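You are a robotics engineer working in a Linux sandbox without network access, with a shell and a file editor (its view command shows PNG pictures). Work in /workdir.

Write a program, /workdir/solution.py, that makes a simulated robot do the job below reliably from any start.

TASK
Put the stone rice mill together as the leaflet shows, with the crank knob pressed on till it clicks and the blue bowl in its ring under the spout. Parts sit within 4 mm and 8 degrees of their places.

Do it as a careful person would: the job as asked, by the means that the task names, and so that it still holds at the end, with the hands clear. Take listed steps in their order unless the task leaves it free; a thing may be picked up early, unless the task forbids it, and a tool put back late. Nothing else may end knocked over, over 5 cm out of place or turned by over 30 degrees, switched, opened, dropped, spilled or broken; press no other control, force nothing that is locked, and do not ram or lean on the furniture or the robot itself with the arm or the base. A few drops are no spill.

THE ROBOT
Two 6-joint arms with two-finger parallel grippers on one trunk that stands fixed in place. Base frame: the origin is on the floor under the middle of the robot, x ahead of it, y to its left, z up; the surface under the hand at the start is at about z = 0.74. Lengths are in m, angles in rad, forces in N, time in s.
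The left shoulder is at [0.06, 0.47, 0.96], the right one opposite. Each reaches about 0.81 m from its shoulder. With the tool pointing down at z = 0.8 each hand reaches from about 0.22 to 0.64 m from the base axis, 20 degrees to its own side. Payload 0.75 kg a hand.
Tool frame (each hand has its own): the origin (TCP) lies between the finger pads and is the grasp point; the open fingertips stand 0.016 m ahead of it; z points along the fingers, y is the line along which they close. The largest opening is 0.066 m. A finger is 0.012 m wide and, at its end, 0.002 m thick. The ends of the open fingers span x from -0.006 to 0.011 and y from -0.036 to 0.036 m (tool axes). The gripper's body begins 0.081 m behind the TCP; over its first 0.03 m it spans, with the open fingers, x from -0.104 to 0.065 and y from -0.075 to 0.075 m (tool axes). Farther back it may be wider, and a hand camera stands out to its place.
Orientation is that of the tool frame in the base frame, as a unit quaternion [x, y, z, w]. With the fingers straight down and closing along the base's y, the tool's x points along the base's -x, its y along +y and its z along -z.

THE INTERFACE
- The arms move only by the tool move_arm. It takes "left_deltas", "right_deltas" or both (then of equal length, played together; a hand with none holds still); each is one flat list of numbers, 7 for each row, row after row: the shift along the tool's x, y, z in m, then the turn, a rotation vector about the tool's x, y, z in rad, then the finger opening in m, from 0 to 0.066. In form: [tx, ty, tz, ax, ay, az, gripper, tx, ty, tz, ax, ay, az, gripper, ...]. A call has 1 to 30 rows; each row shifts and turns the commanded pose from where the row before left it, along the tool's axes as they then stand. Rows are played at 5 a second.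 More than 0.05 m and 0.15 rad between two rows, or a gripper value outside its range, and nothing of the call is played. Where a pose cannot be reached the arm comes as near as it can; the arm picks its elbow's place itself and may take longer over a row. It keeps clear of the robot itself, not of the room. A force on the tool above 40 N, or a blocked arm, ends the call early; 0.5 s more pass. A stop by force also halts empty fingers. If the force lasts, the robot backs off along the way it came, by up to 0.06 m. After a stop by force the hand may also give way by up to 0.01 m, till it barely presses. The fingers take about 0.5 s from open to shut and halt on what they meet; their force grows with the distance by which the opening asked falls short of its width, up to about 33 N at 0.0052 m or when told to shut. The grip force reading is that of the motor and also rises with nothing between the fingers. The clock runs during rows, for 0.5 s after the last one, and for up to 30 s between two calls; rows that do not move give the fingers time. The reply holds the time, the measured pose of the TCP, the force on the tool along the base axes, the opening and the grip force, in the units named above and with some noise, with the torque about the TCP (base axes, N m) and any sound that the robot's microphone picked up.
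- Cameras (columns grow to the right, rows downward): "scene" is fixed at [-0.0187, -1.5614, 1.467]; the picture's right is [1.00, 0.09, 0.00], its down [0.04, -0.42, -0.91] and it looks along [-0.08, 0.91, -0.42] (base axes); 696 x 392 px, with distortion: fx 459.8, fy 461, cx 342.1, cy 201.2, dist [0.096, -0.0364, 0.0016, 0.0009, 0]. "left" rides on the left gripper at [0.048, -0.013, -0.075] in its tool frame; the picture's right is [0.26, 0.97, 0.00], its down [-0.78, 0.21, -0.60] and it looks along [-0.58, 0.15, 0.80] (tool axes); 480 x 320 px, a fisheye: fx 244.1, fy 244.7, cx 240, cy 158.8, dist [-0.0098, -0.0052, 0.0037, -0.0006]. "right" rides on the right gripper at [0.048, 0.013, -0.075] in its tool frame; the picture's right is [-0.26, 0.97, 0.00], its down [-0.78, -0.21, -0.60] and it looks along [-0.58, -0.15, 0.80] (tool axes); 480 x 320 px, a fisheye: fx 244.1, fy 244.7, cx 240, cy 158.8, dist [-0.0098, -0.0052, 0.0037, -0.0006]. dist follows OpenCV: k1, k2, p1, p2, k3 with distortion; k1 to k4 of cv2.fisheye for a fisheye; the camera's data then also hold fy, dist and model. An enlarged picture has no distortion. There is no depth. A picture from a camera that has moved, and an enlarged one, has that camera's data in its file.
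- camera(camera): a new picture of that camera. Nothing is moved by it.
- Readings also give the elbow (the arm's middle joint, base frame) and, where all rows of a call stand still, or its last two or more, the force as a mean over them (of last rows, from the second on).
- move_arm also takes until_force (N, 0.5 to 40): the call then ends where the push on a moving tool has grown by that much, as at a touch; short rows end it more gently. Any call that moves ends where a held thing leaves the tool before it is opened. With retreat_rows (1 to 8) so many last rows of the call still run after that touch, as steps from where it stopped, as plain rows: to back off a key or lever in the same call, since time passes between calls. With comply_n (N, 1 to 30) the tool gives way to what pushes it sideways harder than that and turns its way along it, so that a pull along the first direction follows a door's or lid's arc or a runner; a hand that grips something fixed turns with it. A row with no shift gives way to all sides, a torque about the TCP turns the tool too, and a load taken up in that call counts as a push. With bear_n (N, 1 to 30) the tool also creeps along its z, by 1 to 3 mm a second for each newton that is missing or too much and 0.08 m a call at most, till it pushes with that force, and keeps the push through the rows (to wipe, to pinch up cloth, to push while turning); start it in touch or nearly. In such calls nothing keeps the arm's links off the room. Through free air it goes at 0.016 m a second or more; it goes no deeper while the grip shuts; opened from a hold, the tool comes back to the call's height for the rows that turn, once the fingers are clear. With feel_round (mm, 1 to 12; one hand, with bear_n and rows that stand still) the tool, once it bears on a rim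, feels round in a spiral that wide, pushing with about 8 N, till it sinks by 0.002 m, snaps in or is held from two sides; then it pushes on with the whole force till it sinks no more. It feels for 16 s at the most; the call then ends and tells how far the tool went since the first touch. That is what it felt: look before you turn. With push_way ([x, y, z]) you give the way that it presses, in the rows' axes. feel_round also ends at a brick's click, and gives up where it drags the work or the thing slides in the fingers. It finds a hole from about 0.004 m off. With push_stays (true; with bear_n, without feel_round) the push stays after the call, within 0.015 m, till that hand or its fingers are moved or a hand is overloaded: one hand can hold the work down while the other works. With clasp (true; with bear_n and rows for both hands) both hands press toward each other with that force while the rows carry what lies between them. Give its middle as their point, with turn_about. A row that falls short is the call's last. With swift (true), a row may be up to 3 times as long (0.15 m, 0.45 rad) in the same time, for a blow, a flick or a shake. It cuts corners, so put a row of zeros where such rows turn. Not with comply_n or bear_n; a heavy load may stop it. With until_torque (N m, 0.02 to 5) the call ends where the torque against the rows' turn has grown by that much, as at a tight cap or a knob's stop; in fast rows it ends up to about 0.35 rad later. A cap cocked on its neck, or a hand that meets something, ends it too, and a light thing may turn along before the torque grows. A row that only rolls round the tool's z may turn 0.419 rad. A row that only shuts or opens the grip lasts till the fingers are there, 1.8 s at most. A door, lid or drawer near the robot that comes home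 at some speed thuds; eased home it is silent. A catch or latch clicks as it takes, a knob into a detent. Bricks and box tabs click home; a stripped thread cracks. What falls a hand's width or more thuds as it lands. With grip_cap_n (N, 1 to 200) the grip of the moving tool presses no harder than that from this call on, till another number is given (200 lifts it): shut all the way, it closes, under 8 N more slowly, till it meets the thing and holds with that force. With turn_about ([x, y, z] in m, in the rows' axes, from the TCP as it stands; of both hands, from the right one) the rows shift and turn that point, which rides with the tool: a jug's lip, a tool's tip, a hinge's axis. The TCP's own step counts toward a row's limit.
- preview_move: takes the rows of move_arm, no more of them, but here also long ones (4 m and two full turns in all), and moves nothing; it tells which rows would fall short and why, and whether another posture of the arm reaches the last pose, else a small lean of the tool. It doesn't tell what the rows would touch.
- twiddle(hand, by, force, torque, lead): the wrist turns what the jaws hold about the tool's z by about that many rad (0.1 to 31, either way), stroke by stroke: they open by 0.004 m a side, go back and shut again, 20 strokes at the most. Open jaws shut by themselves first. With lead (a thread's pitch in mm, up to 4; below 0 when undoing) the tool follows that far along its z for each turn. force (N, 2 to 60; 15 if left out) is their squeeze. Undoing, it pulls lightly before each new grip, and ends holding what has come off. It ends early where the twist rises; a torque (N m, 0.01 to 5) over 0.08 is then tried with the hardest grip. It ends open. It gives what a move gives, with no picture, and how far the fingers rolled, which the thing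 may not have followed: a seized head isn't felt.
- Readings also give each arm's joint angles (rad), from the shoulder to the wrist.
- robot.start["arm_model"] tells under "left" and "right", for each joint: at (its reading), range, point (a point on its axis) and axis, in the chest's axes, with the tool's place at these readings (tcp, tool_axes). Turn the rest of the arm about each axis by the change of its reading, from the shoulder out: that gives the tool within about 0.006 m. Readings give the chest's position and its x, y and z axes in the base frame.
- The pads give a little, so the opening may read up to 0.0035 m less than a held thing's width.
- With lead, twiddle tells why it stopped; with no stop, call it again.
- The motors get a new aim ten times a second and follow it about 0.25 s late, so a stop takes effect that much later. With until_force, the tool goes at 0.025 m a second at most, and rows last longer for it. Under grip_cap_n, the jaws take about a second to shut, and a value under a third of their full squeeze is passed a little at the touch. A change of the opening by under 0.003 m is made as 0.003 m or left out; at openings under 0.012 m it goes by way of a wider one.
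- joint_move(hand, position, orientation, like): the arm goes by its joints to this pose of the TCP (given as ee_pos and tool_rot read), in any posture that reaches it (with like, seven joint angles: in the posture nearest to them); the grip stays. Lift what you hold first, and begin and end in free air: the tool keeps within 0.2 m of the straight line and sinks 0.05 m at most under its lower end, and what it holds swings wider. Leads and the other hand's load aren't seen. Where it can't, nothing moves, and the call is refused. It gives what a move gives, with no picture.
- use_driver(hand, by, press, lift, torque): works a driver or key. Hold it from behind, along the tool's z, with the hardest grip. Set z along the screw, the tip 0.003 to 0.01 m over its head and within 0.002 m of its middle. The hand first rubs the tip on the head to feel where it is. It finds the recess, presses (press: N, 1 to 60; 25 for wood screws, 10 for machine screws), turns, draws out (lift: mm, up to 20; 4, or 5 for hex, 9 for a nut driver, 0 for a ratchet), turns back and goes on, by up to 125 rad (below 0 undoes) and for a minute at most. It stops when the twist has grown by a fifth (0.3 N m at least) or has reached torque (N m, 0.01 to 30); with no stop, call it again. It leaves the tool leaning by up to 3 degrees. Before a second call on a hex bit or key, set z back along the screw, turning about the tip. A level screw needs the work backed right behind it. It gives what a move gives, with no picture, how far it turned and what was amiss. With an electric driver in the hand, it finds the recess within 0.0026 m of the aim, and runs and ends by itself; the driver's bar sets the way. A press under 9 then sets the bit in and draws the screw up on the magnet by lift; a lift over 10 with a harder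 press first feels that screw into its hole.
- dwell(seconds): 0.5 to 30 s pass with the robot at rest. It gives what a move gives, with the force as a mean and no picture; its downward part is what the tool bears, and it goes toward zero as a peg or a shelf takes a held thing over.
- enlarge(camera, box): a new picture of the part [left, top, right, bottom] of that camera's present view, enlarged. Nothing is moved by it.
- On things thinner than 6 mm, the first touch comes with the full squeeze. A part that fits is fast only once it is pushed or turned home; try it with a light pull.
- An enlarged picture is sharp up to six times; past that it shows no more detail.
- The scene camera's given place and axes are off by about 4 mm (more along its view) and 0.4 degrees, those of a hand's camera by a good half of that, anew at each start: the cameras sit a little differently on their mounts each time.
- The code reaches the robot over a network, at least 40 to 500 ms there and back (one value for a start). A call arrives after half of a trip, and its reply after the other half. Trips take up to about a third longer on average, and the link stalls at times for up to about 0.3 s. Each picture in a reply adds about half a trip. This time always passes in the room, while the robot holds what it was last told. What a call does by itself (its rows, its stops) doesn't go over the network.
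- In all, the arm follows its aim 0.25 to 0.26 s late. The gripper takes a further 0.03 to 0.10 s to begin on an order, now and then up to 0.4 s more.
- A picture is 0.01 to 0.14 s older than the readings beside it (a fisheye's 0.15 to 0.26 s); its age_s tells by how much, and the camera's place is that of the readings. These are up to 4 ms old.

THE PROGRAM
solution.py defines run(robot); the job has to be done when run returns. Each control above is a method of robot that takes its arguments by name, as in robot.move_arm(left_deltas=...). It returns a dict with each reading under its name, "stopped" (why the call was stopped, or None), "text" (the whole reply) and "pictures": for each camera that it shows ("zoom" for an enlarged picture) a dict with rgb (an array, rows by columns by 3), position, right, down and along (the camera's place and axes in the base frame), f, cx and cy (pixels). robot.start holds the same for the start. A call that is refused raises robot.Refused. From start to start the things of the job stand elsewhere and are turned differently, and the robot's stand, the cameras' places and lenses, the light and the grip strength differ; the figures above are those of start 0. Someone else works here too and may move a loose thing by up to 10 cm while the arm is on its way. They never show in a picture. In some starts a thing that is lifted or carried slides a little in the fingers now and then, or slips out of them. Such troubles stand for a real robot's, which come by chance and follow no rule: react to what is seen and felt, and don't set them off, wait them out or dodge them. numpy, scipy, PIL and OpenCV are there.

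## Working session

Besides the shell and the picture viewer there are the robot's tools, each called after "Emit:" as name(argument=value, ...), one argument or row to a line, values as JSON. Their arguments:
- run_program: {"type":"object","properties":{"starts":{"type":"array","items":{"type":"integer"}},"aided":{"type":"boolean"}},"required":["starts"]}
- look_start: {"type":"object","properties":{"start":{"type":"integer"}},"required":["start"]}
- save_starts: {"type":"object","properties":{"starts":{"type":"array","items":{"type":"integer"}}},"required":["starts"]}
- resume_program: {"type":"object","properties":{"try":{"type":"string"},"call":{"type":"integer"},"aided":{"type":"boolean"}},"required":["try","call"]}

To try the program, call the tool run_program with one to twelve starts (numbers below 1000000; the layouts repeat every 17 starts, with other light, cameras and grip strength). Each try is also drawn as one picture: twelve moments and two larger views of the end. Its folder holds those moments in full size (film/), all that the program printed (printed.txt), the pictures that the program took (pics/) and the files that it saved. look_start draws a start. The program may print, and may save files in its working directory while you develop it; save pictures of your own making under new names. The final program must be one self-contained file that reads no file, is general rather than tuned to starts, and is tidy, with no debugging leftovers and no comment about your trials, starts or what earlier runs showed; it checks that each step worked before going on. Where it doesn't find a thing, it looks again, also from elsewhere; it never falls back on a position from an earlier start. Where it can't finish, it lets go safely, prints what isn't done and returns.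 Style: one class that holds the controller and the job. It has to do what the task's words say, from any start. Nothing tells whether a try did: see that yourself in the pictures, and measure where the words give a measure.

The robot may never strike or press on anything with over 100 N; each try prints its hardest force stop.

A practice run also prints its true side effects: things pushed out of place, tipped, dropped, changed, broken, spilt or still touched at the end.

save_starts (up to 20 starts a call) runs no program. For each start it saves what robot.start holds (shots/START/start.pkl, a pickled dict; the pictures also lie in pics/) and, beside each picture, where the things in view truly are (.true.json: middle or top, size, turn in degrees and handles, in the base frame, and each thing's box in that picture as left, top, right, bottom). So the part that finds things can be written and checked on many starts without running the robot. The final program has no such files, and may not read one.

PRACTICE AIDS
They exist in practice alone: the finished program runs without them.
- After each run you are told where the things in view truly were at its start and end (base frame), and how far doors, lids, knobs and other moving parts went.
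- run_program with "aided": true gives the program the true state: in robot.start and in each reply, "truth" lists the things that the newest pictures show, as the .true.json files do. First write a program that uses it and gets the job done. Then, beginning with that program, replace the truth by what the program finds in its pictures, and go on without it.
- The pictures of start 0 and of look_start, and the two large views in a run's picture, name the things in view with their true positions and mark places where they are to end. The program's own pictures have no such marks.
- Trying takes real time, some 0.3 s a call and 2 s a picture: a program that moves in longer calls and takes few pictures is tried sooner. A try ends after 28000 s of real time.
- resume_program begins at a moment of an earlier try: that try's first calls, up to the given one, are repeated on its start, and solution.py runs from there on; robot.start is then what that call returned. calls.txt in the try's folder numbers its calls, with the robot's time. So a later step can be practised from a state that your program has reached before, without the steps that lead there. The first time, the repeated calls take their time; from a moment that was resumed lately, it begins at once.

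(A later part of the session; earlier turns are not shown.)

```bash
cd /workdir; cat src/a_geometry.py src/b_shapes.py
```

```text
"""Puts the stone rice mill together with two arms and their hand cameras.

The cameras find every thing by fitting the outline of its known shape to the
edges in their pictures. The arms first calibrate themselves on the mill base.
Each part is then carried to its place, by way of the board where it has to
change hands or be stood up, lined up by both cameras and lowered by feel.
"""
import re
from functools import partial
from itertools import product
from types import SimpleNamespace as Record

import cv2
import numpy as np
from scipy.optimize import least_squares, lsq_linear
from scipy.spatial import ConvexHull
from scipy.spatial.transform import Rotation

MM = 0.001
DEG = np.pi / 180
X, Y, Z = np.eye(3)


# ---------------------------------------------------------------- geometry

def norm(v):
    return np.linalg.norm(v, axis=-1)


def unit(v):
    return v / (norm(v)[..., None] + 1e-12)


def wrap(angle):
    return (angle + np.pi) % (2 * np.pi) - np.pi


def shift(offset):
    """Pose, or stack of poses, that only shifts."""
    offset = np.asarray(offset, float)
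    T = np.zeros(offset.shape[:-1] + (4, 4)) + np.eye(4)
    T[..., :3, 3] = offset
    return T


def turn(vector):
    """Pose, or stack of poses, that only turns by a rotation vector."""
    vector = np.asarray(vector, float)
    T = shift(0 * vector)
    T[..., :3, :3] = Rotation.from_rotvec(vector.reshape(-1, 3)).as_matrix().reshape(vector.shape + (3,))
    return T


def spin(axis, angle):
    cross, angle = np.cross(np.eye(3), axis), np.asarray(angle, float)[..., None, None]
    T = np.zeros(angle.shape[:-2] + (4, 4)) + np.eye(4)
    T[..., :3, :3] += np.sin(angle) * cross + (1 - np.cos(angle)) * (cross @ cross)
    return T


def twist(motion, pivot):
    """Pose that turns about the pivot by motion[:3] and shifts by motion[3:]."""
    return shift(pivot + motion[..., 3:]) @ turn(motion[..., :3]) @ shift(-pivot)


def gap(start, end):
    """The motion that twists one pose, about its origin, into another."""
    return np.concatenate([rotation_vector(end @ inverse(start)), origin(end) - origin(start)], -1)


def inverse(T):
    return np.linalg.inv(T)


def origin(T):
    return T[..., :3, 3]


def rotation_vector(T):
    return Rotation.from_matrix(T[..., :3, :3].reshape(-1, 3, 3)).as_rotvec().reshape(T.shape[:-2] + (3,))


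def rotate(T, vectors):
    return vectors @ np.swapaxes(T[..., :3, :3], -1, -2)


def apply(T, points):
    points = np.asarray(points, float)
    return rotate(T, points) + (origin(T) if points.ndim == 1 else origin(T)[..., None, :])


def heading(vector):
    return np.arctan2(vector[..., 1], vector[..., 0])


def angle_between(a, b):
    return np.arctan2(norm(np.cross(a, b)), np.sum(a * b, axis=-1))


def turn_onto(a, b):
    """Shortest turn that brings direction a onto direction b."""
    return turn(unit(np.cross(a, b)) * angle_between(a, b)[..., None])


def changed(record, **fields):
    return Record(**{**vars(record), **fields})


def grid(*axes):
    return np.stack(np.meshgrid(*axes, indexing='ij'), -1).reshape(-1, len(axes))


def span(reach, step):
    """Values about zero, at most one step apart, out to the reach on both sides."""
    return np.linspace(-reach, reach, 2 * int(np.ceil(reach / step)) + 1)


# -------------------------------------------------------------- kinematics

HANDS = ('left', 'right')
SHOULDER = {'left': np.array([0.06, 0.47, 0.96]), 'right': np.array([0.06, -0.47, 0.96])}
UPPER_ARM, FOREARM, HAND_LENGTH = np.array([0.0595, 0.0, 0.3]), 0.3, 0.1998
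MOUNT = {'left': np.array([47.7, -12.55, -75]) * MM, 'right': np.array([47.7, 12.55, -75]) * MM}
JOINT_LOW = np.array([-2.5, -1.7, 0.45, -2.2, 0.25, -2.85])
JOINT_HIGH = np.array([2.5, 1.15, 2.9, 2.2, 2.05, 2.85])
STIFFNESS = np.array([100, 145, 200, 55, 55, 55])  # N m per rad


def other(hand):
    return 'left' if hand == 'right' else 'right'


def arm_frames(hand, q):
    """Poses of the elbow, the wrist and the tool at the joint angles q."""
    elbow = shift(SHOULDER[hand]) @ spin(Z, q[..., 0]) @ spin(Y, q[..., 1]) @ shift(UPPER_ARM)
    wrist = elbow @ spin(Y, q[..., 2]) @ shift(FOREARM * Z)
    tool = wrist @ spin(Z, q[..., 3]) @ spin(Y, q[..., 4]) @ spin(Z, q[..., 5]) @ shift(HAND_LENGTH * Z)
    return elbow, wrist, tool


def forward(hand, q):
    return arm_frames(hand, q)[2]


def joints(hand, T):
    """Joint angles for the tool pose T; the arm is stretched out where T is too far."""
    wrist = origin(T) - HAND_LENGTH * T[..., :3, 2] - SHOULDER[hand]
    upper, crook = norm(UPPER_ARM), np.arctan2(UPPER_ARM[0], UPPER_ARM[2])
    bend = np.arccos(np.clip((norm(wrist) ** 2 - upper ** 2 - FOREARM ** 2) / (2 * upper * FOREARM), -1, 1))
    waist = heading(wrist)
    lean = (np.arctan2(norm(wrist[..., :2]), wrist[..., 2])
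            - np.arctan2(FOREARM * np.sin(bend), upper + FOREARM * np.cos(bend)))
    M = spin(Y, -lean - bend) @ spin(Z, -waist) @ T
    return np.stack([waist, lean - crook, bend + crook, heading(M[..., :3, 2]),
                     np.arccos(np.clip(M[..., 2, 2], -1, 1)), np.arctan2(M[..., 2, 1], -M[..., 2, 0])], -1)


def jacobian(hand, q, point=np.zeros(3)):
    """For each joint, how its turning twists the tool about a point of the tool."""
    q = q[..., None, :]
    return gap(forward(hand, q) @ shift(point), forward(hand, q + 1e-6 * np.eye(6)) @ shift(point)) / 1e-6


def joint_room(q):
    """How far the nearest joint is from the end of its working range."""
    return np.minimum(q - JOINT_LOW, JOINT_HIGH - q).min(-1)


# ------------------------------------------------------------------ shapes

def lathe(profile, x=0.0, y=0.0):
    """Round solid from its (radius, height) corners in mm, counter-clockwise."""
    corners = np.array(profile, float) * MM
    sides = np.roll(corners, -1, 0) - corners
    at = np.array([x, y, 0]) * MM
    middle = (corners[:, 1].min() + corners[:, 1].max()) / 2
    return Record(round=True, at=at, corners=corners, sides=sides, normals=unit(sides[:, ::-1] * [1, -1]),
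                  middle=at + middle * Z, radius=norm(corners - [0, middle]).max())


def hull(corners):
    """Convex solid from its corners in mm."""
    corners = np.array(corners, float) * MM
    mesh = ConvexHull(corners)
    edges = [(*corners[np.intersect1d(mesh.simplices[a], mesh.simplices[b])], *mesh.equations[[a, b], :3])
             for a, row in enumerate(mesh.neighbors) for b in row
             if a < b and mesh.equations[a, :3] @ mesh.equations[b, :3] < 0.95]
    middle = (corners.min(0) + corners.max(0)) / 2
    return Record(round=False, planes=np.unique(mesh.equations.round(7), axis=0), edges=edges,
                  faces=corners[mesh.simplices], middle=middle, radius=norm(corners - middle).max())


def block(xs, ys, zs):
    return hull(list(product(xs, ys, zs)))


def finger(side, opening):
    """One finger in the tool frame, as two stacked solids."""
    sections = [((-3.5, 7.5), 2, 16.5), ((-17, 28), 31, -54), ((-17, 28), 31, -80)]
    rings = [[(x, side * (opening / MM / 2 + 0.7 + y), z) for x in xs for y in (0, thick)] for xs, thick, z in sections]
    return [hull(rings[0] + rings[1]), hull(rings[1] + rings[2])]


def solid_rim(solid, eye, step):
    """Points, tangents and outward normals along the edges of a solid that face the eye."""
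    pieces = []

    def add_line(start, end, normal):
        count = max(1, int(norm(end - start) / step))
        along = (np.arange(count)[:, None] + 0.5) / count
        pieces.append((start + along * (end - start), unit(end - start) + 0 * along, unit(normal) + 0 * along))

    if not solid.round:
        for start, end, a, b in solid.edges:
            if max(a @ (eye - start), b @ (eye - start)) > 0:
                add_line(start, end, a + b)
        return pieces
    eye = eye - solid.at
    reach, bearing = norm(eye[:2]) + 1e-9, heading(eye)
    for i, (r, z) in enumerate(solid.corners):
        before, after = solid.normals[i - 1], solid.normals[i]
        if r > 0:
            count = max(12, int(2 * np.pi * r / step))
            angle = (np.arange(count) + 0.37 * i) * 2 * np.pi / count
            a, b = (n[0] * (reach * np.cos(angle - bearing) - r) + n[1] * (eye[2] - z) > 0 for n in (before, after))
            angle = angle[(a != b) | (a & b & (before @ after < 0.9))]
            out, mean = np.c_[np.cos(angle), np.sin(angle), 0 * angle], unit(before + after)
            pieces.append((solid.at + r * out + z * Z, out @ np.array([Y, -X, Z]), mean[0] * out + mean[1] * Z))
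        grazing = (after[0] * r + after[1] * (z - eye[2])) / (after[0] * reach) if after[0] > 0.02 else 1
        if abs(grazing) < 1:
            for angle in bearing + np.arccos(grazing) * np.array([1, -1]):
                plane = np.array([[np.cos(angle), np.sin(angle), 0], Z])
                start = solid.at + solid.corners[i] @ plane
                add_line(start, start + solid.sides[i] @ plane, after @ plane)
    return pieces


def solid_hit(solid, starts, ways):
    """Least t > 0 at which each ray start + t * way meets the solid."""
    with np.errstate(all='ignore'):
        if not solid.round:
            closing = ways @ solid.planes[:, :3].T + 1e-12
            t = -(starts @ solid.planes[:, :3].T + solid.planes[:, 3]) / closing
            enter, leave = np.where(closing < 0, t, 0).max(1), np.where(closing > 0, t, np.inf).min(1)
            return np.where(leave > np.maximum(enter, 0), np.maximum(enter, 0), np.inf)
        (r, z), (dr, dz) = solid.corners.T, solid.sides.T
        (px, py, pz), (wx, wy, wz) = (starts - solid.at).T[..., None], ways.T[..., None]
        flat, slope = abs(dz) < 1e-6, dr / dz
        level = r + slope * (pz - z)
        a, b = wx ** 2 + wy ** 2 - (slope * wz) ** 2, px * wx + py * wy - level * slope * wz
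        root = np.sqrt(b ** 2 - a * (px ** 2 + py ** 2 - level ** 2))
        t = np.where(flat, (z - pz) / wz, np.array([-b - root, -b + root]) / a)
        along = np.where(flat, (np.hypot(px + t * wx, py + t * wy) - r) / dr, (pz + t * wz - z) / dz)
        return np.where((t > 0) & (along >= 0) & (along <= 1) & (2 * r + dr > 0), t, np.inf).min((0, 2))


def solid_distance(solid, points):
    """Distance of each point from the solid, below zero inside it."""
    if not solid.round:
        return (points @ solid.planes[:, :3].T + solid.planes[:, 3]).max(1)
    local = points - solid.at
    r, z = norm(local[:, :2])[:, None] - solid.corners[:, 0], local[:, 2:] - solid.corners[:, 1]
    dr, dz = solid.sides.T
    along = np.clip((r * dr + z * dz) / (dr ** 2 + dz ** 2), 0, 1)
    crossings = ((z > 0) != (z > dz)) & ((z * dr - r * dz) * dz > 0)
    return np.hypot(r - along * dr, z - along * dz).min(1) * np.where(crossings.sum(1) % 2, -1, 1)


def hit(body, starts, ways):
    """Least t > 0 at which each ray start + t * way, in the base frame, meets the body."""
    back = inverse(body.pose)
    starts, ways = apply(back, starts + 0 * ways), rotate(back, ways)
    t = np.full(len(ways), np.inf)
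    for solid in body.shape:
        near = norm(np.cross(solid.middle - starts, unit(ways))) < solid.radius
        if near.any():
            t[near] = np.minimum(t[near], solid_hit(solid, starts[near], ways[near]))
    return t


def distance(bodies, points, limit):
    """Distance of each point from the nearest of the bodies, up to the limit."""
    flat = points.reshape(-1, 3)
    least = np.full(len(flat), limit)
    for body in bodies:
        local = apply(inverse(body.pose), flat)
        for solid in body.shape:
            offset = local - solid.middle
            near = np.flatnonzero(np.einsum('ij,ij->i', offset, offset) < (solid.radius + limit) ** 2)
            if len(near):
                least[near] = np.minimum(least[near], solid_distance(solid, local[near]))
    return least.reshape(points.shape[:-1])


def skin(shape, step):
    """Points spread over the surface of a shape."""
    points = []
    for solid in shape:
        if not solid.round:
            points += [np.linspace(a, b, int(norm(b - a) / step) + 2) for a, b, _, _ in solid.edges]
            for a, b, c in solid.faces:
                shares = grid(*(np.linspace(0, 1, int(norm(end - a) / step) + 2) for end in (b, c)))
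                points.append(a + shares[shares.sum(1) <= 1] @ [b - a, c - a])
            continue
        for corner, side in zip(solid.corners, solid.sides):
            for r, z in corner + np.arange(0, 1, step / norm(side))[:, None] * side:
                angle = np.linspace(0, 2 * np.pi, max(8, int(2 * np.pi * r / step)), endpoint=False)
                points.append(solid.at + np.c_[r * np.cos(angle), r * np.sin(angle), z + 0 * angle])
    points = np.concatenate(points)
    return points[np.unique((points / step).round(), axis=0, return_index=True)[1]]


# The mill's frame lies on the board under the pivot, with x toward the spout.
BASIN = lathe([(0, 71), (91, 71), (100, 79), (100, 111.5), (91, 111.5), (88, 98), (64, 98), (64, 112),
               (9.25, 112), (8.25, 111), (8.25, 88), (0, 88)])
MILL = [BASIN, block((-105, 220), (-75, 75), (0, 11)),
        lathe([(31, 11), (34, 11), (34, 15.5), (31, 15.5)], x=170),
        block((96, 137), (-22, 22), (84, 95)), block((96, 135), (13, 22), (95, 108)),
        block((96, 135), (-22, -13), (95, 108)),
        block((45, 66), (-68, 68), (11, 71)), block((-66, -45), (-68, 68), (11, 71))]
# The board's frame lies in the middle of its top, with x toward the end that has the three holders.
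BOARD = [block((-420, 420), (-180, 180), (-12, 0))] + [
    lathe([(bore, 0), (radius, 0), (radius, height), (bore, height)], x, y)
    for x, y, bore, radius, height in ((350, 110, 13.5, 24, 12), (360, 0, 6.5, 17, 14), (270, -110, 9.2, 19, 12))]
LEAFLET = [hull([(x, y, z) for x in (-520, 70) for y, z in ((215, -12), (450, -12), (330, 280), (450, 280))])]
GRIPPER_BODY = [block((-20, 26), (-74, 74), (-105, -78)), block((-106, -35), (-25, 25), (-135, -88)),
                block((26, 65), (-28, 28), (-95, -70)), block((-35, 35), (-32, 32), (-160, -105))]
STAND = [block((-300, 215), (-620, 620), (600, 772)), block((-300, -60), (-120, 120), (765, 1700))] + [
    lathe([(0, 765), (100, 765), (100, 870), (55, 870), (55, 1000), (0, 1000)], 60, y) for y in (-470, 470)]

# Each part's frame lies in the middle of its underside, with z up as it sits in the mill.
SHAPES = {
    'peg': [lathe([(0, 0), (6.4, 0), (8, 1.6), (8, 44.4), (6.4, 46), (0, 46)])],
    'bush': [lathe([(9.3, 0), (12.85, 0), (12.85, 15.8), (11.8, 18), (9.3, 18), (8.35, 16.8), (8.35, 1.2)])],
    'stone': [lathe([(0, 18), (13, 18), (13, 0), (64, 0), (64, 38), (0, 38)]),
              hull([(x, side * y, z) for x, y in ((-50, 13), (95, 13), (99, 7)) for side in (1, -1) for z in (38, 60)]),
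              lathe([(0, 60), (6.35, 60), (6.35, 60.05), (0, 60.05)], x=83),
              lathe([(0, 38), (13, 38), (13, 38.05), (0, 38.05)], y=38)],
    'pin': [lathe([(0, 0), (4.8, 0), (6, 1.2), (6, 22), (11.9, 22), (11.9, 27), (5.9, 27), (5.9, 91), (0, 91)])],
    'grip': [lathe([(7.35, 0), (13.4, 0), (13.4, 55), (7.35, 55), (6.6, 54), (6.6, 1)])],
    'knob': [lathe([(0, 10), (6.25, 10), (6.25, 0), (13.5, 0), (13.5, 16), (9, 21), (0, 21)])],
    'hopper': [lathe([(11.4, 0), (12.6, 0), (12.6, 16), (17.1, 16), (29, 55.5), (29, 66), (28, 66), (28, 55.5), (11.4, 16)])],
    'bowl': [lathe([(0, 0), (25.5, 0), (31, 7), (36.3, 14), (41, 23), (43, 33), (45.1, 42.5), (42.4, 42.5), (40.2, 33),
                    (38.1, 23), (33, 15), (27, 9), (20, 6), (0, 5)])],
}


def resting_pose(shape, tilt):
    """Pose of a shape that rests on z = 0 with its axis tilted, its middle over the origin."""
    r, z = shape[0].corners.T
    middle = apply(spin(Y, tilt), shape[0].middle)
    return shift([-middle[0], 0, -(z * np.cos(tilt) - r * np.sin(tilt)).min()]) @ spin(Y, tilt)


def holds(point, width, depths=(0, 6, 11), leans=(0,)):
    """Ways to hold a part at a point (mm): from both sides, at any tilt about the closing line, deep or shallow."""
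    side, tilt, depth, lean = grid([1, -1] if any(point[:2]) else [1], np.arange(-175, 181, 5) * DEG, depths, leans).T
    x, y, z = np.array(point) * MM
    anchor = shift(np.c_[x + 0 * side, y * side, z + 0 * side]) @ spin(X, -lean * DEG * side)
    facing = spin(Z, np.pi * (side < 0) * (y == 0))
    return Record(poses=anchor @ facing @ spin(Y, np.pi - tilt) @ shift(-2 * MM * X - np.outer(depth, Z) * MM),
                  costs=0.04 * (depth - depths[0]), width=width * MM)


def new_part(name, colours, tilts, grasps, parent, mouth, depth, either_way_up=False, weight=0.0, has_play=False,
             lead_ins=((0, 0, 0),)):
    """A part, with the colours that mark it, the tilts at which it can rest and the ways to hold it.

    It goes into or onto its parent at the mouth, a point in the parent's frame, by the depth (mm). It comes down
    beside the mouth by a lead-in if something is overhead. A weight (N) is given where it bends the arm.
    """
    shape = SHAPES[name]
    turns = spin(Z, np.arange(0, 360, 15 if len(shape) == 1 else 360) * DEG)
    flipped = twist(np.r_[np.pi * Y, 0, 0, 0], shape[0].middle) @ turns
    look_alikes = [turns[0], flipped[0]] if name in ('bush', 'knob') else [turns[0]]  # from afar
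    return Record(name=name, shape=shape, colours=colours, grasps=grasps, either_way_up=either_way_up, weight=weight,
                  parent=parent, mouth=np.array(mouth) * MM, depth=depth * MM, lead_ins=np.array(lead_ins) * MM,
                  has_play=has_play, round=len(shape) == 1, rests=[resting_pose(shape, tilt * DEG) for tilt in tilts],
                  likenesses=np.concatenate([turns, flipped]) if either_way_up else turns, look_alikes=look_alikes,
                  radius=max(norm(solid.middle - shape[0].middle) + solid.radius for solid in shape),
                  skin=skin(shape, shape[0].radius / 5), pose=None, score=0.0, in_hand=None, seated=False)


def leaflet_parts():
    """The loose parts in the order of the leaflet."""
    return [new_part('peg', ['rosewood'], [0, 90], holds((0, 0, 38), 16, (0, 3, 6, 11)), 'mill', (0, 0, 112), 24, True),
            new_part('bush', ['bronze'], [0, 90, 180], holds((0, 0, 11), 25.7, (3, 6, 9)), 'peg', (0, 0, 46), 22),
            new_part('stone', ['rosewood', 'grey'], [0], holds((3, 0, 54), 26, (3, 6, 9)), 'mill', (0, 0, 130), 18,
                     weight=12.5),
            new_part('pin', ['bamboo'], [0, 95.4], holds((0, 0, 50), 11.8), 'stone', (83, 0, 60), 20),
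            new_part('grip', ['red'], [0, 90], holds((0, 0, 36), 26.8), 'pin', (0, 0, 91), 64, True),
            new_part('knob', ['rosewood'], [0, 90, 180], holds((0, 0, 9), 27, (4, 7, 10)), 'pin', (0, 0, 91), 7),
            new_part('hopper', ['grey'], [0, 73.5, 180], holds((0, 0, 61), 57, (-4, 0, 5)), 'stone', (0, 38, 38), 14),
            new_part('bowl', ['grey', 'blue'], [0], holds((0, 42.3, 36), 3, (6, 9), (12, 20)), 'mill', (170, 0, 15.5), 4,
                     has_play=True, lead_ins=((25, 0, 0), (12, 48, 0), (12, -48, 0), (-10, 72, 0), (-10, -72, 0)))]
```

```bash
cd /workdir; cat src/c_vision.py src/d_finding.py
```

```text
# ------------------------------------------------------------------ vision

def project(view, points):
    local = apply(inverse(view.pose), points)
    return view.centre + view.focal * local[..., :2] / np.maximum(local[..., 2:], 1e-3)


def rays(view, pixels):
    return rotate(view.pose, np.c_[(pixels - view.centre) / view.focal, np.ones(len(pixels))])


def in_picture(view, pixels, border=4):
    return ((pixels > border) & (pixels < np.array(view.image.shape[1::-1]) - 1 - border)).all(-1)


def pixel_size(view, point):
    return norm(point - origin(view.pose)) / view.focal[0]


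def middle_of(body):
    return apply(body.pose, body.shape[0].middle)


def outline(body, view, others=(), spacing=5.0):
    """Points and tangents of the body's edges that the view shows, some pixels apart."""
    eye = origin(view.pose)
    step = spacing * pixel_size(view, middle_of(body))
    pieces = [piece for solid in body.shape for piece in solid_rim(solid, apply(inverse(body.pose), eye), step)]
    points, tangents, normals = (rotate(body.pose, np.concatenate(column)) for column in zip(*pieces))
    points = points + origin(body.pose)
    lengths = np.cumsum(norm(np.cross(tangents, unit(points - eye))))  # thins out foreshortened edges
    seen = np.flatnonzero((np.diff(lengths.astype(int), prepend=0) > 0) & in_picture(view, project(view, points), -60))
    for blocker in (body, *others, *view.blockers):
        starts = points[seen] + 0.3 * MM * normals[seen]
        seen = seen[hit(blocker, starts, eye - starts) > 1]
    return points[seen], tangents[seen]


def edge_directions(view, blur):
    """Picture of the edges' directions, as the cosine and sine of twice their angle."""
    if blur not in view.directions:
        log = np.log(view.image)
        dx, dy = cv2.Sobel(log, -1, 1, 0) / 8, cv2.Sobel(log, -1, 0, 1) / 8
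        power = (dx ** 2 + dy ** 2).sum(2) + 0.03 ** 2
        field = np.dstack([(dy ** 2 - dx ** 2).sum(2) / power, -2 * (dx * dy).sum(2) / power])
        view.directions[blur] = cv2.GaussianBlur(field, (0, 0), blur) * (1 + blur) / 2
    return view.directions[blur]


def agreement(view, points, tangents, motions, blur):
    """For each motion, how well the moved outline runs along the picture's edges."""
    field, scores = edge_directions(view, blur), []
    for chunk in np.array_split(motions, 1 + len(motions) * len(points) // 200000):
        pixels = project(view, apply(chunk, points))
        dx, dy = np.moveaxis(unit(project(view, apply(chunk, points + 0.1 * MM * tangents)) - pixels), -1, 0)
        shown = in_picture(view, pixels)
        column, row = np.moveaxis(np.where(shown[..., None], pixels + 0.5, 0).astype(int), -1, 0)
        found = field[row, column]
        scores.append((shown * (found[..., 0] * (dx ** 2 - dy ** 2) + found[..., 1] * 2 * dx * dy)).sum(1))
    return np.concatenate(scores)


def search(body, views, motions, others=(), blur=2.0):
    """Moves the body by the one of the motions that suits the views best; gives its score."""
    outlines = [outline(body, view, others, 8.0) for view in views]
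    scores = sum(agreement(view, *line, motions, blur) for view, line in zip(views, outlines))
    body.pose = motions[scores.argmax()] @ body.pose
    return scores.max() / (20 + sum(len(points) for points, _ in outlines))


def nearby_edges(view, pixels, normals, reach):
    """Offsets and contrasts of the three strongest edges along each normal."""
    offsets = np.arange(-reach - 1, reach + 1.01, 0.5)
    lines = (pixels[:, None] + offsets[:, None] * normals[:, None]).astype(np.float32)
    aside = (normals[:, None, ::-1] * [1, -1]).astype(np.float32)
    colours = sum(cv2.remap(view.image, lines + gap * aside, None, cv2.INTER_LINEAR,
                            borderMode=cv2.BORDER_REPLICATE) for gap in (-1.5, 0, 1.5))
    slope = norm(colours[:, 2:] - colours[:, :-2])
    peaks = np.where((slope[:, 1:-1] > slope[:, :-2]) & (slope[:, 1:-1] >= slope[:, 2:]), slope[:, 1:-1], 0)
    line, best = np.arange(len(pixels))[:, None], np.argsort(-peaks, 1)[:, :3]
    a, b, c = (slope[line, best + i] for i in range(3))
    return (offsets[best + 2] + 0.25 * np.clip((a - c) / (a - 2 * b + c - 1e-9), -1, 1),
            peaks[line, best] / colours[line, best + 2].mean(2))


def slack(turns, shifts, frame=np.eye(4)):
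    """Columns of the likely errors of a pose: turns about, and shifts along, the frame's axes."""
    sizes = np.r_[turns * np.ones(3), shifts * np.ones(3)]
    return (np.kron(np.eye(2), frame[:3, :3]) * sizes)[:, sizes > 0]


def fit(loose, views, others=(), view_slack=slack(0.15 * DEG, 0.4 * MM)):
    """Fits bodies, given with their slack, to the edges in the views, which give a little too.

    Each body is left with its new pose, the share of its outline that lies on an edge
    (match), the number of outline points in view (seen) and the error left (doubt).
    """
    bodies = [body for body, _ in loose]
    views = [changed(view) for view in views]
    items = bodies + views
    bases = [basis for _, basis in loose] + [view_slack] * len(views)
    pivots = [middle_of(body) for body in bodies] + [origin(view.pose) for view in views]
    first = [item.pose for item in items]
    ends = np.cumsum([0] + [basis.shape[1] for basis in bases])
    state = np.zeros(ends[-1])
    for reach, spread in ((8, 3.0), (5, 1.5), (3, 0.8), (3, 0.7)):
        rows, found, owners = [np.zeros((0, len(state)))], [np.zeros((2, 0, 3))], [np.zeros(0)]
        for (b, body), (v, view) in product(enumerate(bodies), enumerate(views, len(bodies))):
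            points, tangents = outline(body, view, [*others, *(rest for rest in bodies if rest is not body)])
            shown = in_picture(view, project(view, points))
            if not shown.any():
                continue
            points, tangents = points[shown], tangents[shown]
            pixels = project(view, points)
            normals = unit(project(view, points + 0.1 * MM * tangents) - pixels)[:, ::-1] * [1, -1]
            pull = np.stack([((project(view, points + 1e-5 * axis) - pixels) * normals).sum(1) / 1e-5
                             for axis in (X, Y, Z)], 1)
            row = np.zeros((len(points), len(state)))
            for i, sign in ((b, 1), (v, -1)):
                row[:, ends[i]:ends[i + 1]] = sign * np.c_[np.cross(points - pivots[i], pull), pull] @ bases[i]
            rows.append(row)
            found.append(nearby_edges(view, pixels, normals, reach))
            owners.append(np.full(len(points), b))
        rows, owners, (offsets, contrasts) = np.concatenate(rows), np.concatenate(owners), np.concatenate(found, 1)
        step = np.zeros(len(state))
        for _ in range(8):
            likely = np.minimum(contrasts / 0.08, 1) ** 2 * np.exp(-((offsets - (rows @ step)[:, None]) / spread) ** 2 / 2)
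            total = likely.sum(1) + 1e-9
            weights = total / (total + 0.08)
            weighted = rows.T * weights / (2 * spread) ** 2
            information = weighted @ rows + np.eye(len(state))
            step = np.linalg.solve(information, weighted @ ((likely * offsets).sum(1) / total) - state)
        state += step
        for i, item in enumerate(items):
            item.pose = twist(bases[i] @ state[ends[i]:ends[i + 1]], pivots[i]) @ first[i]
    covariance = np.linalg.inv(information)
    for b, body in enumerate(bodies):
        body.seen = int((owners == b).sum())
        body.match = weights[owners == b].sum() / max(1, body.seen)
        body.doubt = bases[b] @ covariance[ends[b]:ends[b + 1], ends[b]:ends[b + 1]] @ bases[b].T


def sight_mill(view, guess, reach):
    """The mill base as one view shows it, when that camera may be turned by up to reach."""
    mill, eye = Record(shape=MILL, pose=guess), origin(view.pose)
    along = unit(middle_of(mill) - eye)
    across = unit(np.cross(along, Z))
    axes = np.array([across, np.cross(along, across), along])
    for swing, step, roll, blur in ((reach, 0.012, reach / 2, 3.0), (0.02, 0.005, 0.025, 1.5)):
        options = grid(span(swing, step), span(swing, step), span(roll, 0.03), span(reach / 20, 0.008))
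        search(mill, [view], twist(np.c_[options[:, :3] @ axes, np.outer(options[:, 3], along)], eye), blur=blur)
    for _ in range(2):
        fit([(mill, slack(3 * DEG, 10 * MM))], [view])
    return mill


def spot_mill(view, height):
    """The mill base anywhere on the table: first its round basin, then the way it is turned."""
    angles = np.linspace(0, 2 * np.pi, 48, endpoint=False)
    circle = np.c_[np.cos(angles), np.sin(angles), 0 * angles]
    points = np.concatenate([r * MM * circle + 112 * MM * Z for r in (100, 91, 64)])
    places = shift(grid(np.arange(0.25, 0.85, 0.006), np.arange(-0.55, 0.6, 0.006), height + span(0.025, 0.025)))
    places = places[in_picture(view, project(view, origin(places) + 0.11 * Z))]
    place = places[agreement(view, points, np.tile(np.cross(Z, circle), (3, 1)), places, 2.0).argmax()]
    turned = [Record(shape=MILL, pose=place @ spin(Z, yaw)) for yaw in np.arange(0, 360, 4) * DEG]
    nudges = shift(grid(span(4 * MM, 4 * MM), span(4 * MM, 4 * MM), [0]))
    return sight_mill(view, max(turned, key=lambda mill: search(mill, [view], nudges, blur=3.0)).pose, 0.04)


def bed_colour(view, mill_in_camera):
    """Colour of the neutral grey bed stone, by which a camera's cast is taken out."""
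    points = grid(span(0.04, 0.008), span(0.04, 0.008), [112 * MM])
    pixels = project(view, apply(view.pose @ mill_in_camera, points))
    column, row = pixels[in_picture(view, pixels)].astype(int).T
    return np.median(view.image[row, column], axis=0)


# Mean, spread and correlation of log(red / green) and log(green / blue), against the grey bed stone.
COLOURS = {'mat': (-0.22, 0.08, 0.045, 0.035, 0.0), 'board': (0.10, 0.19, 0.035, 0.045, 0.6),
           'grey': (0.0, 0.01, 0.035, 0.045, 0.6), 'blue': (-0.27, -0.24, 0.13, 0.11, 0.7),
           'rosewood': (0.33, 0.20, 0.075, 0.09, 0.8), 'bronze': (0.45, 0.72, 0.09, 0.18, 0.6),
           'red': (0.75, 0.15, 0.17, 0.1, 0.0), 'bamboo': (0.14, 0.43, 0.045, 0.085, 0.6)}


def coloured(view, names):
    """Mask of the pixels that have one of the colours."""
    if view.colours is None:
        log = np.log(cv2.GaussianBlur(view.image, (0, 0), 0.8) / view.white).astype(np.float32)
        costs = []
        for mean_a, mean_b, spread_a, spread_b, link in COLOURS.values():
            a, b = (log[..., 0] - log[..., 1] - mean_a) / spread_a, (log[..., 1] - log[..., 2] - mean_b) / spread_b
            costs.append((a * a + b * b - 2 * link * a * b) / (1 - link ** 2) + 2 * np.log(spread_a * spread_b))
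        view.colours = np.argmin(costs, axis=0)
    return np.isin(view.colours, [list(COLOURS).index(name) for name in names])


def spot_board(views, mill):
    """The board under the mill: the rectangle that holds the most wood and the least mat."""
    cell, cells = 4 * MM, np.arange(-175, 176)
    points = origin(mill.pose) + grid(cells, cells, [0]) * cell
    votes = np.zeros(len(points))
    for view in views:
        pixels = project(view, points)
        shown = np.flatnonzero(in_picture(view, pixels))
        column, row = (pixels[shown] + 0.5).astype(int).T
        votes[shown] += (1.0 * coloured(view, ['board']) - coloured(view, ['mat']))[row, column]
    votes = np.sign(votes).reshape(len(cells), -1).astype(np.float32)
    options = []
    for yaw in span(30, 1):
        turned = cv2.warpAffine(votes, cv2.getRotationMatrix2D((175, 175), -yaw, 1), votes.shape)
        inside = cv2.boxFilter(turned, -1, (211, 91))[125:226, 125:226]
        place = (np.array([*np.unravel_index(inside.argmax(), inside.shape), 50]) - 50) * cell
        options.append((inside.max(), shift(origin(mill.pose)) @ spin(Z, yaw * DEG) @ shift(place) @ spin(Z, -np.pi / 2)))
    board = Record(shape=BOARD, pose=max(options, key=lambda option: option[0])[1])
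    fit([(board, slack([0, 0, 1 * DEG], [4 * MM, 4 * MM, 0]))], views, [mill])
    return board


def silhouette(view, bodies):
    """Mask of the pixels whose ray meets one of the bodies."""
    height, width = view.image.shape[:2]
    ways = rays(view, grid(np.arange(1, height, 3), np.arange(1, width, 3))[:, ::-1])
    met = np.any([np.isfinite(hit(body, origin(view.pose), ways)) for body in bodies], axis=0)
    return cv2.resize(met.reshape(len(range(1, height, 3)), -1) * 1.0, (width, height)) > 0.5


def on_level(view, pixel, height):
    way = rays(view, np.array([pixel], float))[0]
    return origin(view.pose) + way * (height - view.pose[2, 3]) / min(way[2], -0.05)


def colour_spots(view, part, known, height):
    """Pixels at which the part's own colour stands out, the likeliest first."""
    hidden = cv2.dilate(silhouette(view, [*known, *view.blockers]) * 1.0, np.ones((7, 7))) > 0
    mask = cv2.morphologyEx((coloured(view, part.colours[:1]) & ~hidden).astype(np.float32), cv2.MORPH_OPEN,
                            np.ones((2, 2)))
    size = 0.55 * part.shape[0].radius / pixel_size(view, on_level(view, np.array(mask.shape[::-1]) / 2, height))
    response = cv2.GaussianBlur(mask, (0, 0), size) - cv2.GaussianBlur(mask, (0, 0), 2 * size)
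    peaks = (response >= cv2.dilate(response, np.ones((int(3 * size) | 1,) * 2))) & (response > 0.035)
    return np.argwhere(peaks)[np.argsort(-response[peaks]), ::-1]


def share_in_view(body, view, others):
    """How much of the body's outline the view shows."""
    shown = in_picture(view, project(view, outline(body, view, others)[0])).sum()
    return shown / max(1, len(outline(body, changed(view, blockers=[]))[0]))


def rate(body, view, others):
    """How well the view bears the body out at its pose, from 0 to about 1.

    Its outline should run along edges, and its colours should fill the outline and end there.
    """
    points, tangents = outline(body, view, others)
    cells, whole = (np.unique((project(view, line) / 5).round(), axis=0, return_index=True)[1]
                    for line in (points, outline(body, changed(view, blockers=[]))[0]))
    edges = agreement(view, points[cells], tangents[cells], np.eye(4)[None], 1.0)[0] / max(len(cells), 0.75 * len(whole), 1)
    eye, middle = origin(view.pose), middle_of(body)
    pixels = project(view, middle) + grid(*[span(1.25, 0.04)] * 2) * body.radius / pixel_size(view, middle)
    pixels = pixels[in_picture(view, pixels, 0)]
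    if not len(pixels):
        return 0.0
    ways = rays(view, pixels)
    own, rest = hit(body, eye, ways), np.min([hit(b, eye, ways) for b in (*others, *view.blockers)], axis=0)
    column, row = (pixels + 0.5).astype(int).T
    marked, inside = coloured(view, body.colours)[row, column], own < rest
    around = np.isinf(own) & (eye[2] + np.minimum(rest, 9) * ways[:, 2] < apply(body.pose, body.skin)[:, 2].min() + 3 * MM)
    filled = (marked & inside).sum() / max(inside.sum(), 0.6 * np.isfinite(own).sum(), 1)
    spilt = (marked & around).sum() / max(around.sum(), 0.5 * np.isinf(own).sum(), 1)
    return edges * min(1.0, filled / (0.42 if body.name == 'hopper' else 0.75)) * np.clip(1.15 - spilt, 0.5, 1.0)


def rest_slack(body):
    """How far a part that rests on something may be off: one on its side may also lie aslant."""
    lying = abs(body.pose[2, 2]) < 0.7
    turns = [0, 4 * DEG, 5 * DEG] if lying else [0, 0, 0 if body.round else 5 * DEG]
    return slack(turns, [5 * MM, 5 * MM, (2 if lying else 0.7) * MM], spin(Z, heading(body.pose[:3, 2])))


def settle(body, views, others, reach):
    """Refines the pose of a resting part that is known to within reach."""
    size = pixel_size(views[-1], middle_of(body))
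    turns = span(8 * DEG, 2 * size / body.radius) if rest_slack(body)[2].any() else [0]
    step = max(2 * size, reach / 12)
    search(body, views, twist(grid([0], [0], turns, span(reach, step), span(reach, step), [0]), middle_of(body)),
           others, blur=2.0 if step < 3 * size else 4.0)
    fit([(body, rest_slack(body))], views, others)
    body.score = np.mean([rate(body, view, others) for view in views])


def supported(place, bodies):
    """Whether the place lies on a top face of one of the bodies."""
    below, above = distance(bodies, place + np.outer([-1 * MM, 6 * MM], Z), 0.01)
    return below < 3 * MM < above


def identify(part, view, point, others, levels):
    """The part's best resting pose near the ray through the point, on a top face at one of the levels."""
    pixel, guesses = project(view, point), {}
    for (kind, rest), level in product(enumerate(part.rests), levels):
        rise = apply(rest, part.shape[0].middle)[2]
        place = on_level(view, pixel, level + rise) - rise * Z
        if not any(supported(place + aside, others) for aside in part.radius * np.array([0 * X, X, -X, Y, -Y])):
            continue
        turned = abs(rest[2, 2]) < 0.7 or not part.round
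        steps = span(0.9 * part.shape[0].radius, 5 * pixel_size(view, place))
        for yaw in np.arange(0, 180 if part.either_way_up else 360, 15) * DEG if turned else [0.0]:
            body = changed(part, pose=shift(place) @ spin(Z, yaw) @ rest)
            score = search(body, [view], shift(grid(steps, steps, [0])), blur=4.0)
            guesses.setdefault((kind, level), []).append((score, body))
    best = changed(part, score=0.0)
    for (kind, _), scored in guesses.items():
        for _, body in sorted(scored, key=lambda guess: -guess[0])[:3]:
            settle(body, [view], others, 8 * pixel_size(view, point))
            rests = abs(distance(others, apply(body.pose, part.skin), 0.01).min()) < 5 * MM
            body.score *= (1.0 if rests else 0.5) * (1.0 if kind == 0 else 0.9)  # most parts stand upright
            best = max(best, body, key=lambda b: b.score)
    return best
```

```bash
cd /workdir; cat src/e_planning.py
```

```text
# ---------------------------------------------------------------- planning

SIGHT = unit(np.array([-0.48, 0.0, 0.88]))  # the hand camera's clearest way, between the fingers
CAMERA = np.array([0.048, 0.0, -0.075])
WIDE_OPEN = 0.066
FINGER_TIP = 16.5 * MM
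CARRY_COST = 1.2
FINGER_SKIN = np.r_[[(x * MM, y * MM, FINGER_TIP) for x in (-3.5, 7.5) for y in (0, 2)], skin(finger(1, 0), 9 * MM)]
LOW_POINTS = np.array([(x * MM, 0, z * MM, 1) for x, z in ((-3.5, 16.5), (7.5, 16.5), (-106, -88), (65, -70))])
LOW_MARGINS = np.array([0, 0, 6.8, 6.8]) * MM
BODY_SKIN = skin(GRIPPER_BODY, 18 * MM)
FOREARM_SHAPE = [block((-40, 40), (-40, 40), (-340, 40))]
WRIST_SHAPE = [block((-40, 40), (-40, 40), (-220, -160))]


def gripper_points(opening):
    one = FINGER_SKIN + opening / 2 * Y
    return np.r_[one, one * [1, -1, 1], BODY_SKIN]


def gripper_body(T, opening):
    return Record(shape=finger(1, opening) + finger(-1, opening) + GRIPPER_BODY + WRIST_SHAPE, pose=T)


def arm_bodies(hand, T, opening):
    return [gripper_body(T, opening), Record(shape=FOREARM_SHAPE, pose=arm_frames(hand, joints(hand, T))[1])]


def clearance(hand, poses, opening, bodies, load=None, limit=0.03):
    """Room around the arm and its load at each tool pose, beyond a margin that grows up the hand."""
    points = gripper_points(opening)
    margins = np.minimum(0.07 * (FINGER_TIP - points[:, 2]), 10 * MM)
    if load is not None:
        points, margins = np.r_[points, load], np.r_[margins, np.zeros(len(load))]
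    room = (distance(bodies, apply(poses, points), limit + 10 * MM) - margins).min(-1)
    elbow, wrist, tool = (origin(T) for T in arm_frames(hand, joints(hand, poses)))
    links = np.concatenate([np.linspace(elbow, wrist, 8), np.linspace(wrist, 0.7 * wrist + 0.3 * tool, 3)])
    return np.minimum(room, distance(bodies, links, limit + 0.05).min(0) - 0.05)


def strain(hand, poses):
    """Cost of the arm's posture at each pose; infinite out of reach."""
    q = joints(hand, poses)
    cost = 0.3 * abs(q[..., 3]) + 0.15 * abs(q[..., 5]) + 6 * np.maximum(0.95 - q[..., 2], 0) ** 2
    return np.where(joint_room(q) > 0, cost + 3 * np.maximum(0.25 - joint_room(q), 0), np.inf)


def viewpoints(hand, target, options):
    """Tool poses that look at the target, for rows of (distance, bearing, elevation, roll).

    The bearing counts from the way from the shoulder to the target.
    """
    reach, bearing, elevation, roll = np.transpose(options)
    line = spin(Z, heading(target - SHOULDER[hand]) + bearing) @ spin(Y, np.pi / 2 + elevation) @ spin(Z, roll)
    return shift(target) @ line @ shift(-np.multiply.outer(reach, Z)) @ turn_onto(SIGHT, Z) @ shift(-CAMERA)


def straight(start, end, step=5 * MM):
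    """Poses along a straight line, without the first."""
    motion = gap(start, end)
    count = int(max(norm(motion[3:]) / step, norm(motion[:3]) / (5 * step))) + 1
    return twist(np.outer(np.arange(1, count + 1) / count, motion), origin(start)) @ start


def sweep(hand, start, end):
    """Poses along which the joints turn evenly while the tool's height changes evenly."""
    a, b = joints(hand, start), joints(hand, end)
    count = int(max(abs(b - a).max() / 0.06, norm(origin(end) - origin(start)) / 0.012)) + 1
    shares = np.arange(1, count + 1)[:, None] / count
    poses = forward(hand, a + shares * (b - a))
    level = poses.copy()
    level[:, 2, 3] = start[2, 3] + shares[:, 0] * (end[2, 3] - start[2, 3])
    return level if joint_room(joints(hand, level)).min() > -0.1 else poses


def raised(hand, T, height, drawn_in=0.0):
    """The pose lifted to a height and drawn toward the shoulder, further if reach demands it."""
    inward = unit((SHOULDER[hand] - origin(T)) * [1, 1, 0])
    poses = shift(max(height - T[2, 3], 0) * Z + np.outer(drawn_in + np.arange(0, 0.2, 0.005), inward)) @ T
    return poses[np.argmax(joint_room(joints(hand, poses)) > 0)]


def hoisted(hand, path):
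    """The path changed for a load that the shoulder can hold but not lift.

    The load stays level and swings outward on the elbow wherever the shoulder would have to rise.
    """
    level = turn_onto(rotate(path, path[0, 2, :3]), Z) @ shift(-origin(path)) @ path
    wrist = origin(path) - HAND_LENGTH * path[:, :3, 2] - SHOULDER[hand]
    wrist[:, 2] += HAND_LENGTH * (path[:, 2, 2] - level[:, 2, 2])
    shoulder = joints(hand, path)[:, 1]
    elbow = rotate(spin(Y, np.maximum.accumulate(np.minimum(shoulder, max(shoulder[[0, -1]])))), UPPER_ARM)
    reach = elbow[:, 0] + np.sqrt(np.maximum(FOREARM ** 2 - (wrist[:, 2] - elbow[:, 2]) ** 2, 0))
    wrist[:, :2] *= (reach / norm(wrist[:, :2]))[:, None]
    return shift(SHOULDER[hand] + wrist) @ level @ shift(HAND_LENGTH * Z)


def route(hand, start, end, opening, bodies, part=None):
    """The lowest way between two tool poses that keeps the arm and its part clear of the bodies, or None."""
    best, most_spare = None, -np.inf
    load, heavy = part and apply(part.in_hand, part.skin), part and part.weight
    ends = clearance(hand, np.array([start, end]), opening, bodies, load)
    floor = min(start[2, 3], end[2, 3])
    detours = [(0, swing) for swing in (0, 0.1, -0.1, 0.2, -0.2, 0.35)] if heavy else [(0, 0), (0.06, 0), (0.14, 0)]
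    for height, (drawn_in, swing) in product((0, 0.03, 0.06, 0.1, 0.14, 0.17, 0.2, 0.25, 0.32), detours):
        if floor + height > 1.25:
            break
        a, b = (raised(hand, T, floor + height, drawn_in) for T in (start, end))
        a = twist(np.r_[swing * np.sign(SHOULDER[hand][1]) * Z, 0, 0, 0], SHOULDER[hand]) @ a
        path = np.concatenate([[start], straight(start, a, 0.012), sweep(hand, a, b), straight(b, end, 0.012)])
        path = hoisted(hand, path) if heavy else path
        q = joints(hand, path)
        if joint_room(q).min() < min(joint_room(q[0]), 0) - 0.1 or heavy and q[:, 2].min() < min(0.7, *q[[0, -1], 2]) - 0.08:
            continue
        tight = np.minimum(*(room - 1 * MM + 0.15 * norm(origin(path) - origin(T)) for room, T in zip(ends, (start, end))))
        room = clearance(hand, path, opening, bodies, load)
        spare = (room - np.minimum(tight, 18 * MM)).min()
        if spare > 0:
            return path
        if spare > most_spare and (room - np.minimum(tight, 5 * MM)).min() > -2 * MM:
            best, most_spare = path, spare
    return best


def posture_cost(hand, poses, place):
    """Cost of working at each tool pose and of coming down to it, with no obstacle but the place's floor."""
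    lean, cant = np.arccos(np.clip(-poses[..., 2, 2], -1, 1)), abs(poses[..., 2, 1])
    room = (poses[..., 2, :] @ LOW_POINTS.T - LOW_MARGINS).min(-1) - place.floor
    cost = 0.5 * lean ** 2 + lean ** 4 + 0.5 * np.maximum(poses[..., 2, 0], 0) + 8 * np.maximum(cant - 0.21, 0)
    fair = (lean < 61 * DEG) & (cant < 0.36) & (room > 0)
    cost[~fair] = np.inf
    if fair.any():
        cost[fair] += np.maximum(strain(hand, poses[fair]), strain(hand, shift(place.lift * Z) @ poses[fair]))
    return cost + place.costs, cramp(room)


def cramp(room):
    return np.where(room > 0.3 * MM, 0.8 * np.clip(1 - room / (6 * MM), 0, 1) ** 2, np.inf)


def best_hold(hand, part, place, grasp, bodies):
    """The cheapest clear way to hold the part by the grasp at the place: its cost, tool pose and opening."""
    poses = place.poses @ grasp
    costs, least_cramp = posture_cost(hand, poses, place)
    best = Record(cost=np.inf)
    for i, (extra, charge) in product(np.argsort(costs), ((24 * MM, 0.0), (12 * MM, 0.2))):
        if costs[i] + least_cramp[i] + charge < best.cost - 0.05:
            opening = min(part.grasps.width + extra, WIDE_OPEN)
            way = shift(np.outer([0, 0.012, 0.03], Z)) @ poses[i]
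            room = clearance(hand, way, opening, [*bodies, changed(part, pose=place.poses[i])], limit=6 * MM).min()
            cost = costs[i] + max(cramp(room), least_cramp[i]) + charge
            if cost < best.cost:
                best = Record(cost=cost, hand=hand, tool=poses[i], pose=place.poses[i], opening=opening)
    return best


def resting_place(part, pose, cost=0.0, dragged=False):
    return Record(poses=pose @ part.likenesses, costs=cost, lift=0.05, seat=False, dragged=dragged,
                  floor=apply(pose, part.skin)[:, 2].min())


def free_places(part, board, bodies):
    """Ways to set the part down on the board, at a few roomy spots within reach."""
    spots = apply(board.pose, grid(span(0.37, 0.015), span(0.14, 0.015), [0]))
    blockers = [changed(body, shape=body.shape[1:]) if body is board else body for body in bodies]
    room = distance(blockers, spots + np.array([[[0, 0, 0.01]], [[0, 0, 0.05]]]), 0.13).min(0)
    worth = np.minimum(room, part.shape[0].radius + 0.05)
    anchors = [(0.3, 0), (0.33, 0.13), (0.33, -0.13), (0.42, 0.33), (0.42, -0.33), (0.5, 0.2), (0.5, -0.2)]
    anchors += [middle_of(part)[:2]]
    places = []
    for spot in spots[list({(worth - 0.4 * norm(spots[:, :2] - anchor)).argmax() for anchor in anchors})]:
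        for rest in part.rests:
            lying = abs(rest[2, 2]) < 0.7
            for yaw in np.arange(0, 360, 20) * DEG if lying or not part.round else [0.0]:
                pose = shift(spot) @ spin(Z, yaw) @ rest
                gap_left = distance(blockers, apply(pose, part.skin) + 0.02 * Z * [[[0]], [[1]]], 0.02).min()
                if gap_left > 8 * MM:
                    places.append(resting_place(part, pose, 1.5 * lying + 40 * (0.02 - gap_left)))
    return places


def drag_places(part, bodies):
    """Ways to turn a heavy part where it rests, and to draw it toward an arm, without lifting it."""
    spot = origin(part.pose)
    inward = min(((shoulder - spot) * [1, 1, 0] for shoulder in SHOULDER.values()), key=norm)
    places = []
    for pull, yaw in product((0, 0.04, 0.08, 0.12), span(100, 20) * DEG):
        pose = twist(np.r_[yaw * Z, pull * unit(inward)], spot) @ part.pose
        points = apply(straight(part.pose, pose, 0.03), part.skin) + 8 * MM * Z
        if supported(origin(pose), bodies) and distance(bodies, points, 0.01).min() > 5 * MM:
            places.append(resting_place(part, pose, 4 * pull + 0.2 * abs(yaw), dragged=True))
    return places


def can_hoist(part, leg, bodies):
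    """Whether there is a way for a heavy part along the leg."""
    hand, load = leg.take.hand, changed(part, in_hand=inverse(leg.take.tool) @ leg.take.pose)
    start = hoisted(hand, shift(np.outer([0, 0.012], Z)) @ leg.take.tool)[1]
    end = shift(leg.place.lift * Z) @ leg.leave.tool
    return leg.place.dragged or route(hand, start, end, part.grasps.width, bodies, load) is not None


def plan_carry(part, places, bodies):
    """First leg of the cheapest chain of carries from the first place to a seat: how to take the part and leave it.

    The chain is sought with costs that leave out the obstacles, which are then looked at only along it.
    """
    grasps, (seats, dragged) = part.grasps.poses, np.array([(place.seat, place.dragged) for place in places]).T
    holds, extra = list(product(HANDS, grasps)), np.tile(part.grasps.costs, 2)
    table = extra + [np.concatenate([sum(posture_cost(hand, place.poses @ grasps[:, None], place)).min(1)
                                     for hand in HANDS]) for place in places]
    taking, bringing = (np.array([np.concatenate([joints(hand, shift(up * place.lift * Z) @ place.poses[0] @ grasps)[:, 1]
                                                  for hand in HANDS]) for place in places]) for up in (0, 1))
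    spots, checked = np.array([origin(place.poses[0]) for place in places]), {}
    while True:
        reached, chains = np.r_[0, np.full(len(places) - 1, np.inf)], [[] for _ in places]
        pending = ~seats
        while pending.any() and reached[pending].min() + CARRY_COST + table[seats].min() < reached[seats].min():
            source = np.where(pending, reached, np.inf).argmin()
            pending[source] = False
            usable = np.flatnonzero(table[source] < np.inf)
            totals = reached[source] + CARRY_COST + table[source, usable] + table[:, usable]
            if part.weight:  # the shoulder may only sink while it bears the part
                totals[np.where(dragged[:, None], source > 0, bringing[:, usable] < taking[source, usable] + 0.02)] = np.inf
            for p in np.flatnonzero(totals.min(1, initial=np.inf) < reached):
                k = usable[totals[p].argmin()]
                reached[p], chains[p] = totals[p].min(), chains[source] + [(source, k), (p, k)]
        end = np.where(seats, reached, np.inf).argmin()
        chain = chains[end]
        unchecked = [link for link in chain if link not in checked]
        if not chain:
            return None
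        if not unchecked:
            legs = [Record(cost=reached[end], take=checked[a], leave=checked[b], place=places[b[0]])
                    for a, b in zip(chain[::2], chain[1::2])]
            blocked = [i for i, leg in enumerate(legs) if part.weight and not can_hoist(part, leg, bodies)]
            if not blocked:
                return legs[0]
            p, k = chain[max(1, 2 * blocked[0])]
            table[np.ix_(norm(spots - spots[p]) < 0.01, [hand == holds[k][0] for hand, _ in holds])] += np.inf
        for p, k in unchecked:
            checked[p, k] = best_hold(holds[k][0], part, places[p], holds[k][1], bodies)
            table[p, k] = checked[p, k].cost + extra[k]


def pokes(tip):
    """Tool poses of all leans that put the shut fingertips at the point."""
    bearing, tilt, roll = grid(np.arange(0, 360, 15), np.arange(0, 60, 5), [0, 90, -90]).T * DEG
    return shift(tip) @ spin(Z, bearing) @ spin(Y, np.pi - tilt) @ spin(Z, roll) @ shift([-2 * MM, 0, -FINGER_TIP])


def bar_pokes(sign):
    """Tool poses in the stone's frame at which the shut fingers push its bar round, and their costs."""
    touches, costs = [], []
    for x, z, cost in ((86, 30, 0.0), (84, 42, 0.5), (56, 46, 1.5), (-38, 46, 4.0)):
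        poses, side = pokes(np.array([x, 0, z]) * MM), -sign * np.sign(x)
        points = apply(poses, skin(finger(1, 0) + finger(-1, 0), 3 * MM))
        nearest = np.where(points[..., 2] < 60 * MM, side * points[..., 1], np.inf).min(1)
        touches += list((shift(np.outer(13 * MM - nearest, side * Y)) @ poses)[nearest > -22 * MM])
        costs += [cost] * (len(touches) - len(costs))
    return np.array(touches), np.array(costs)


def best_poke(touches, costs, poses, bodies):
    """The cheapest hand and touch that serve at all the poses of a part and that are clear at the first."""
    place = Record(floor=0.0, costs=costs, lift=0.02)
    costs = np.array([sum(posture_cost(hand, poses[:, None] @ touches, place)).max(0) for hand in HANDS])
    for h, k in zip(*np.unravel_index(np.argsort(costs, axis=None)[:np.isfinite(costs).sum()], costs.shape)):
        if clearance(HANDS[h], shift(np.outer([0, 0.015, 0.03], Z)) @ poses[0] @ touches[k], 0.0, bodies).min() > 2.5 * MM:
            return HANDS[h], touches[k]
    raise RuntimeError('there is no way to bring the fingertips there')
```

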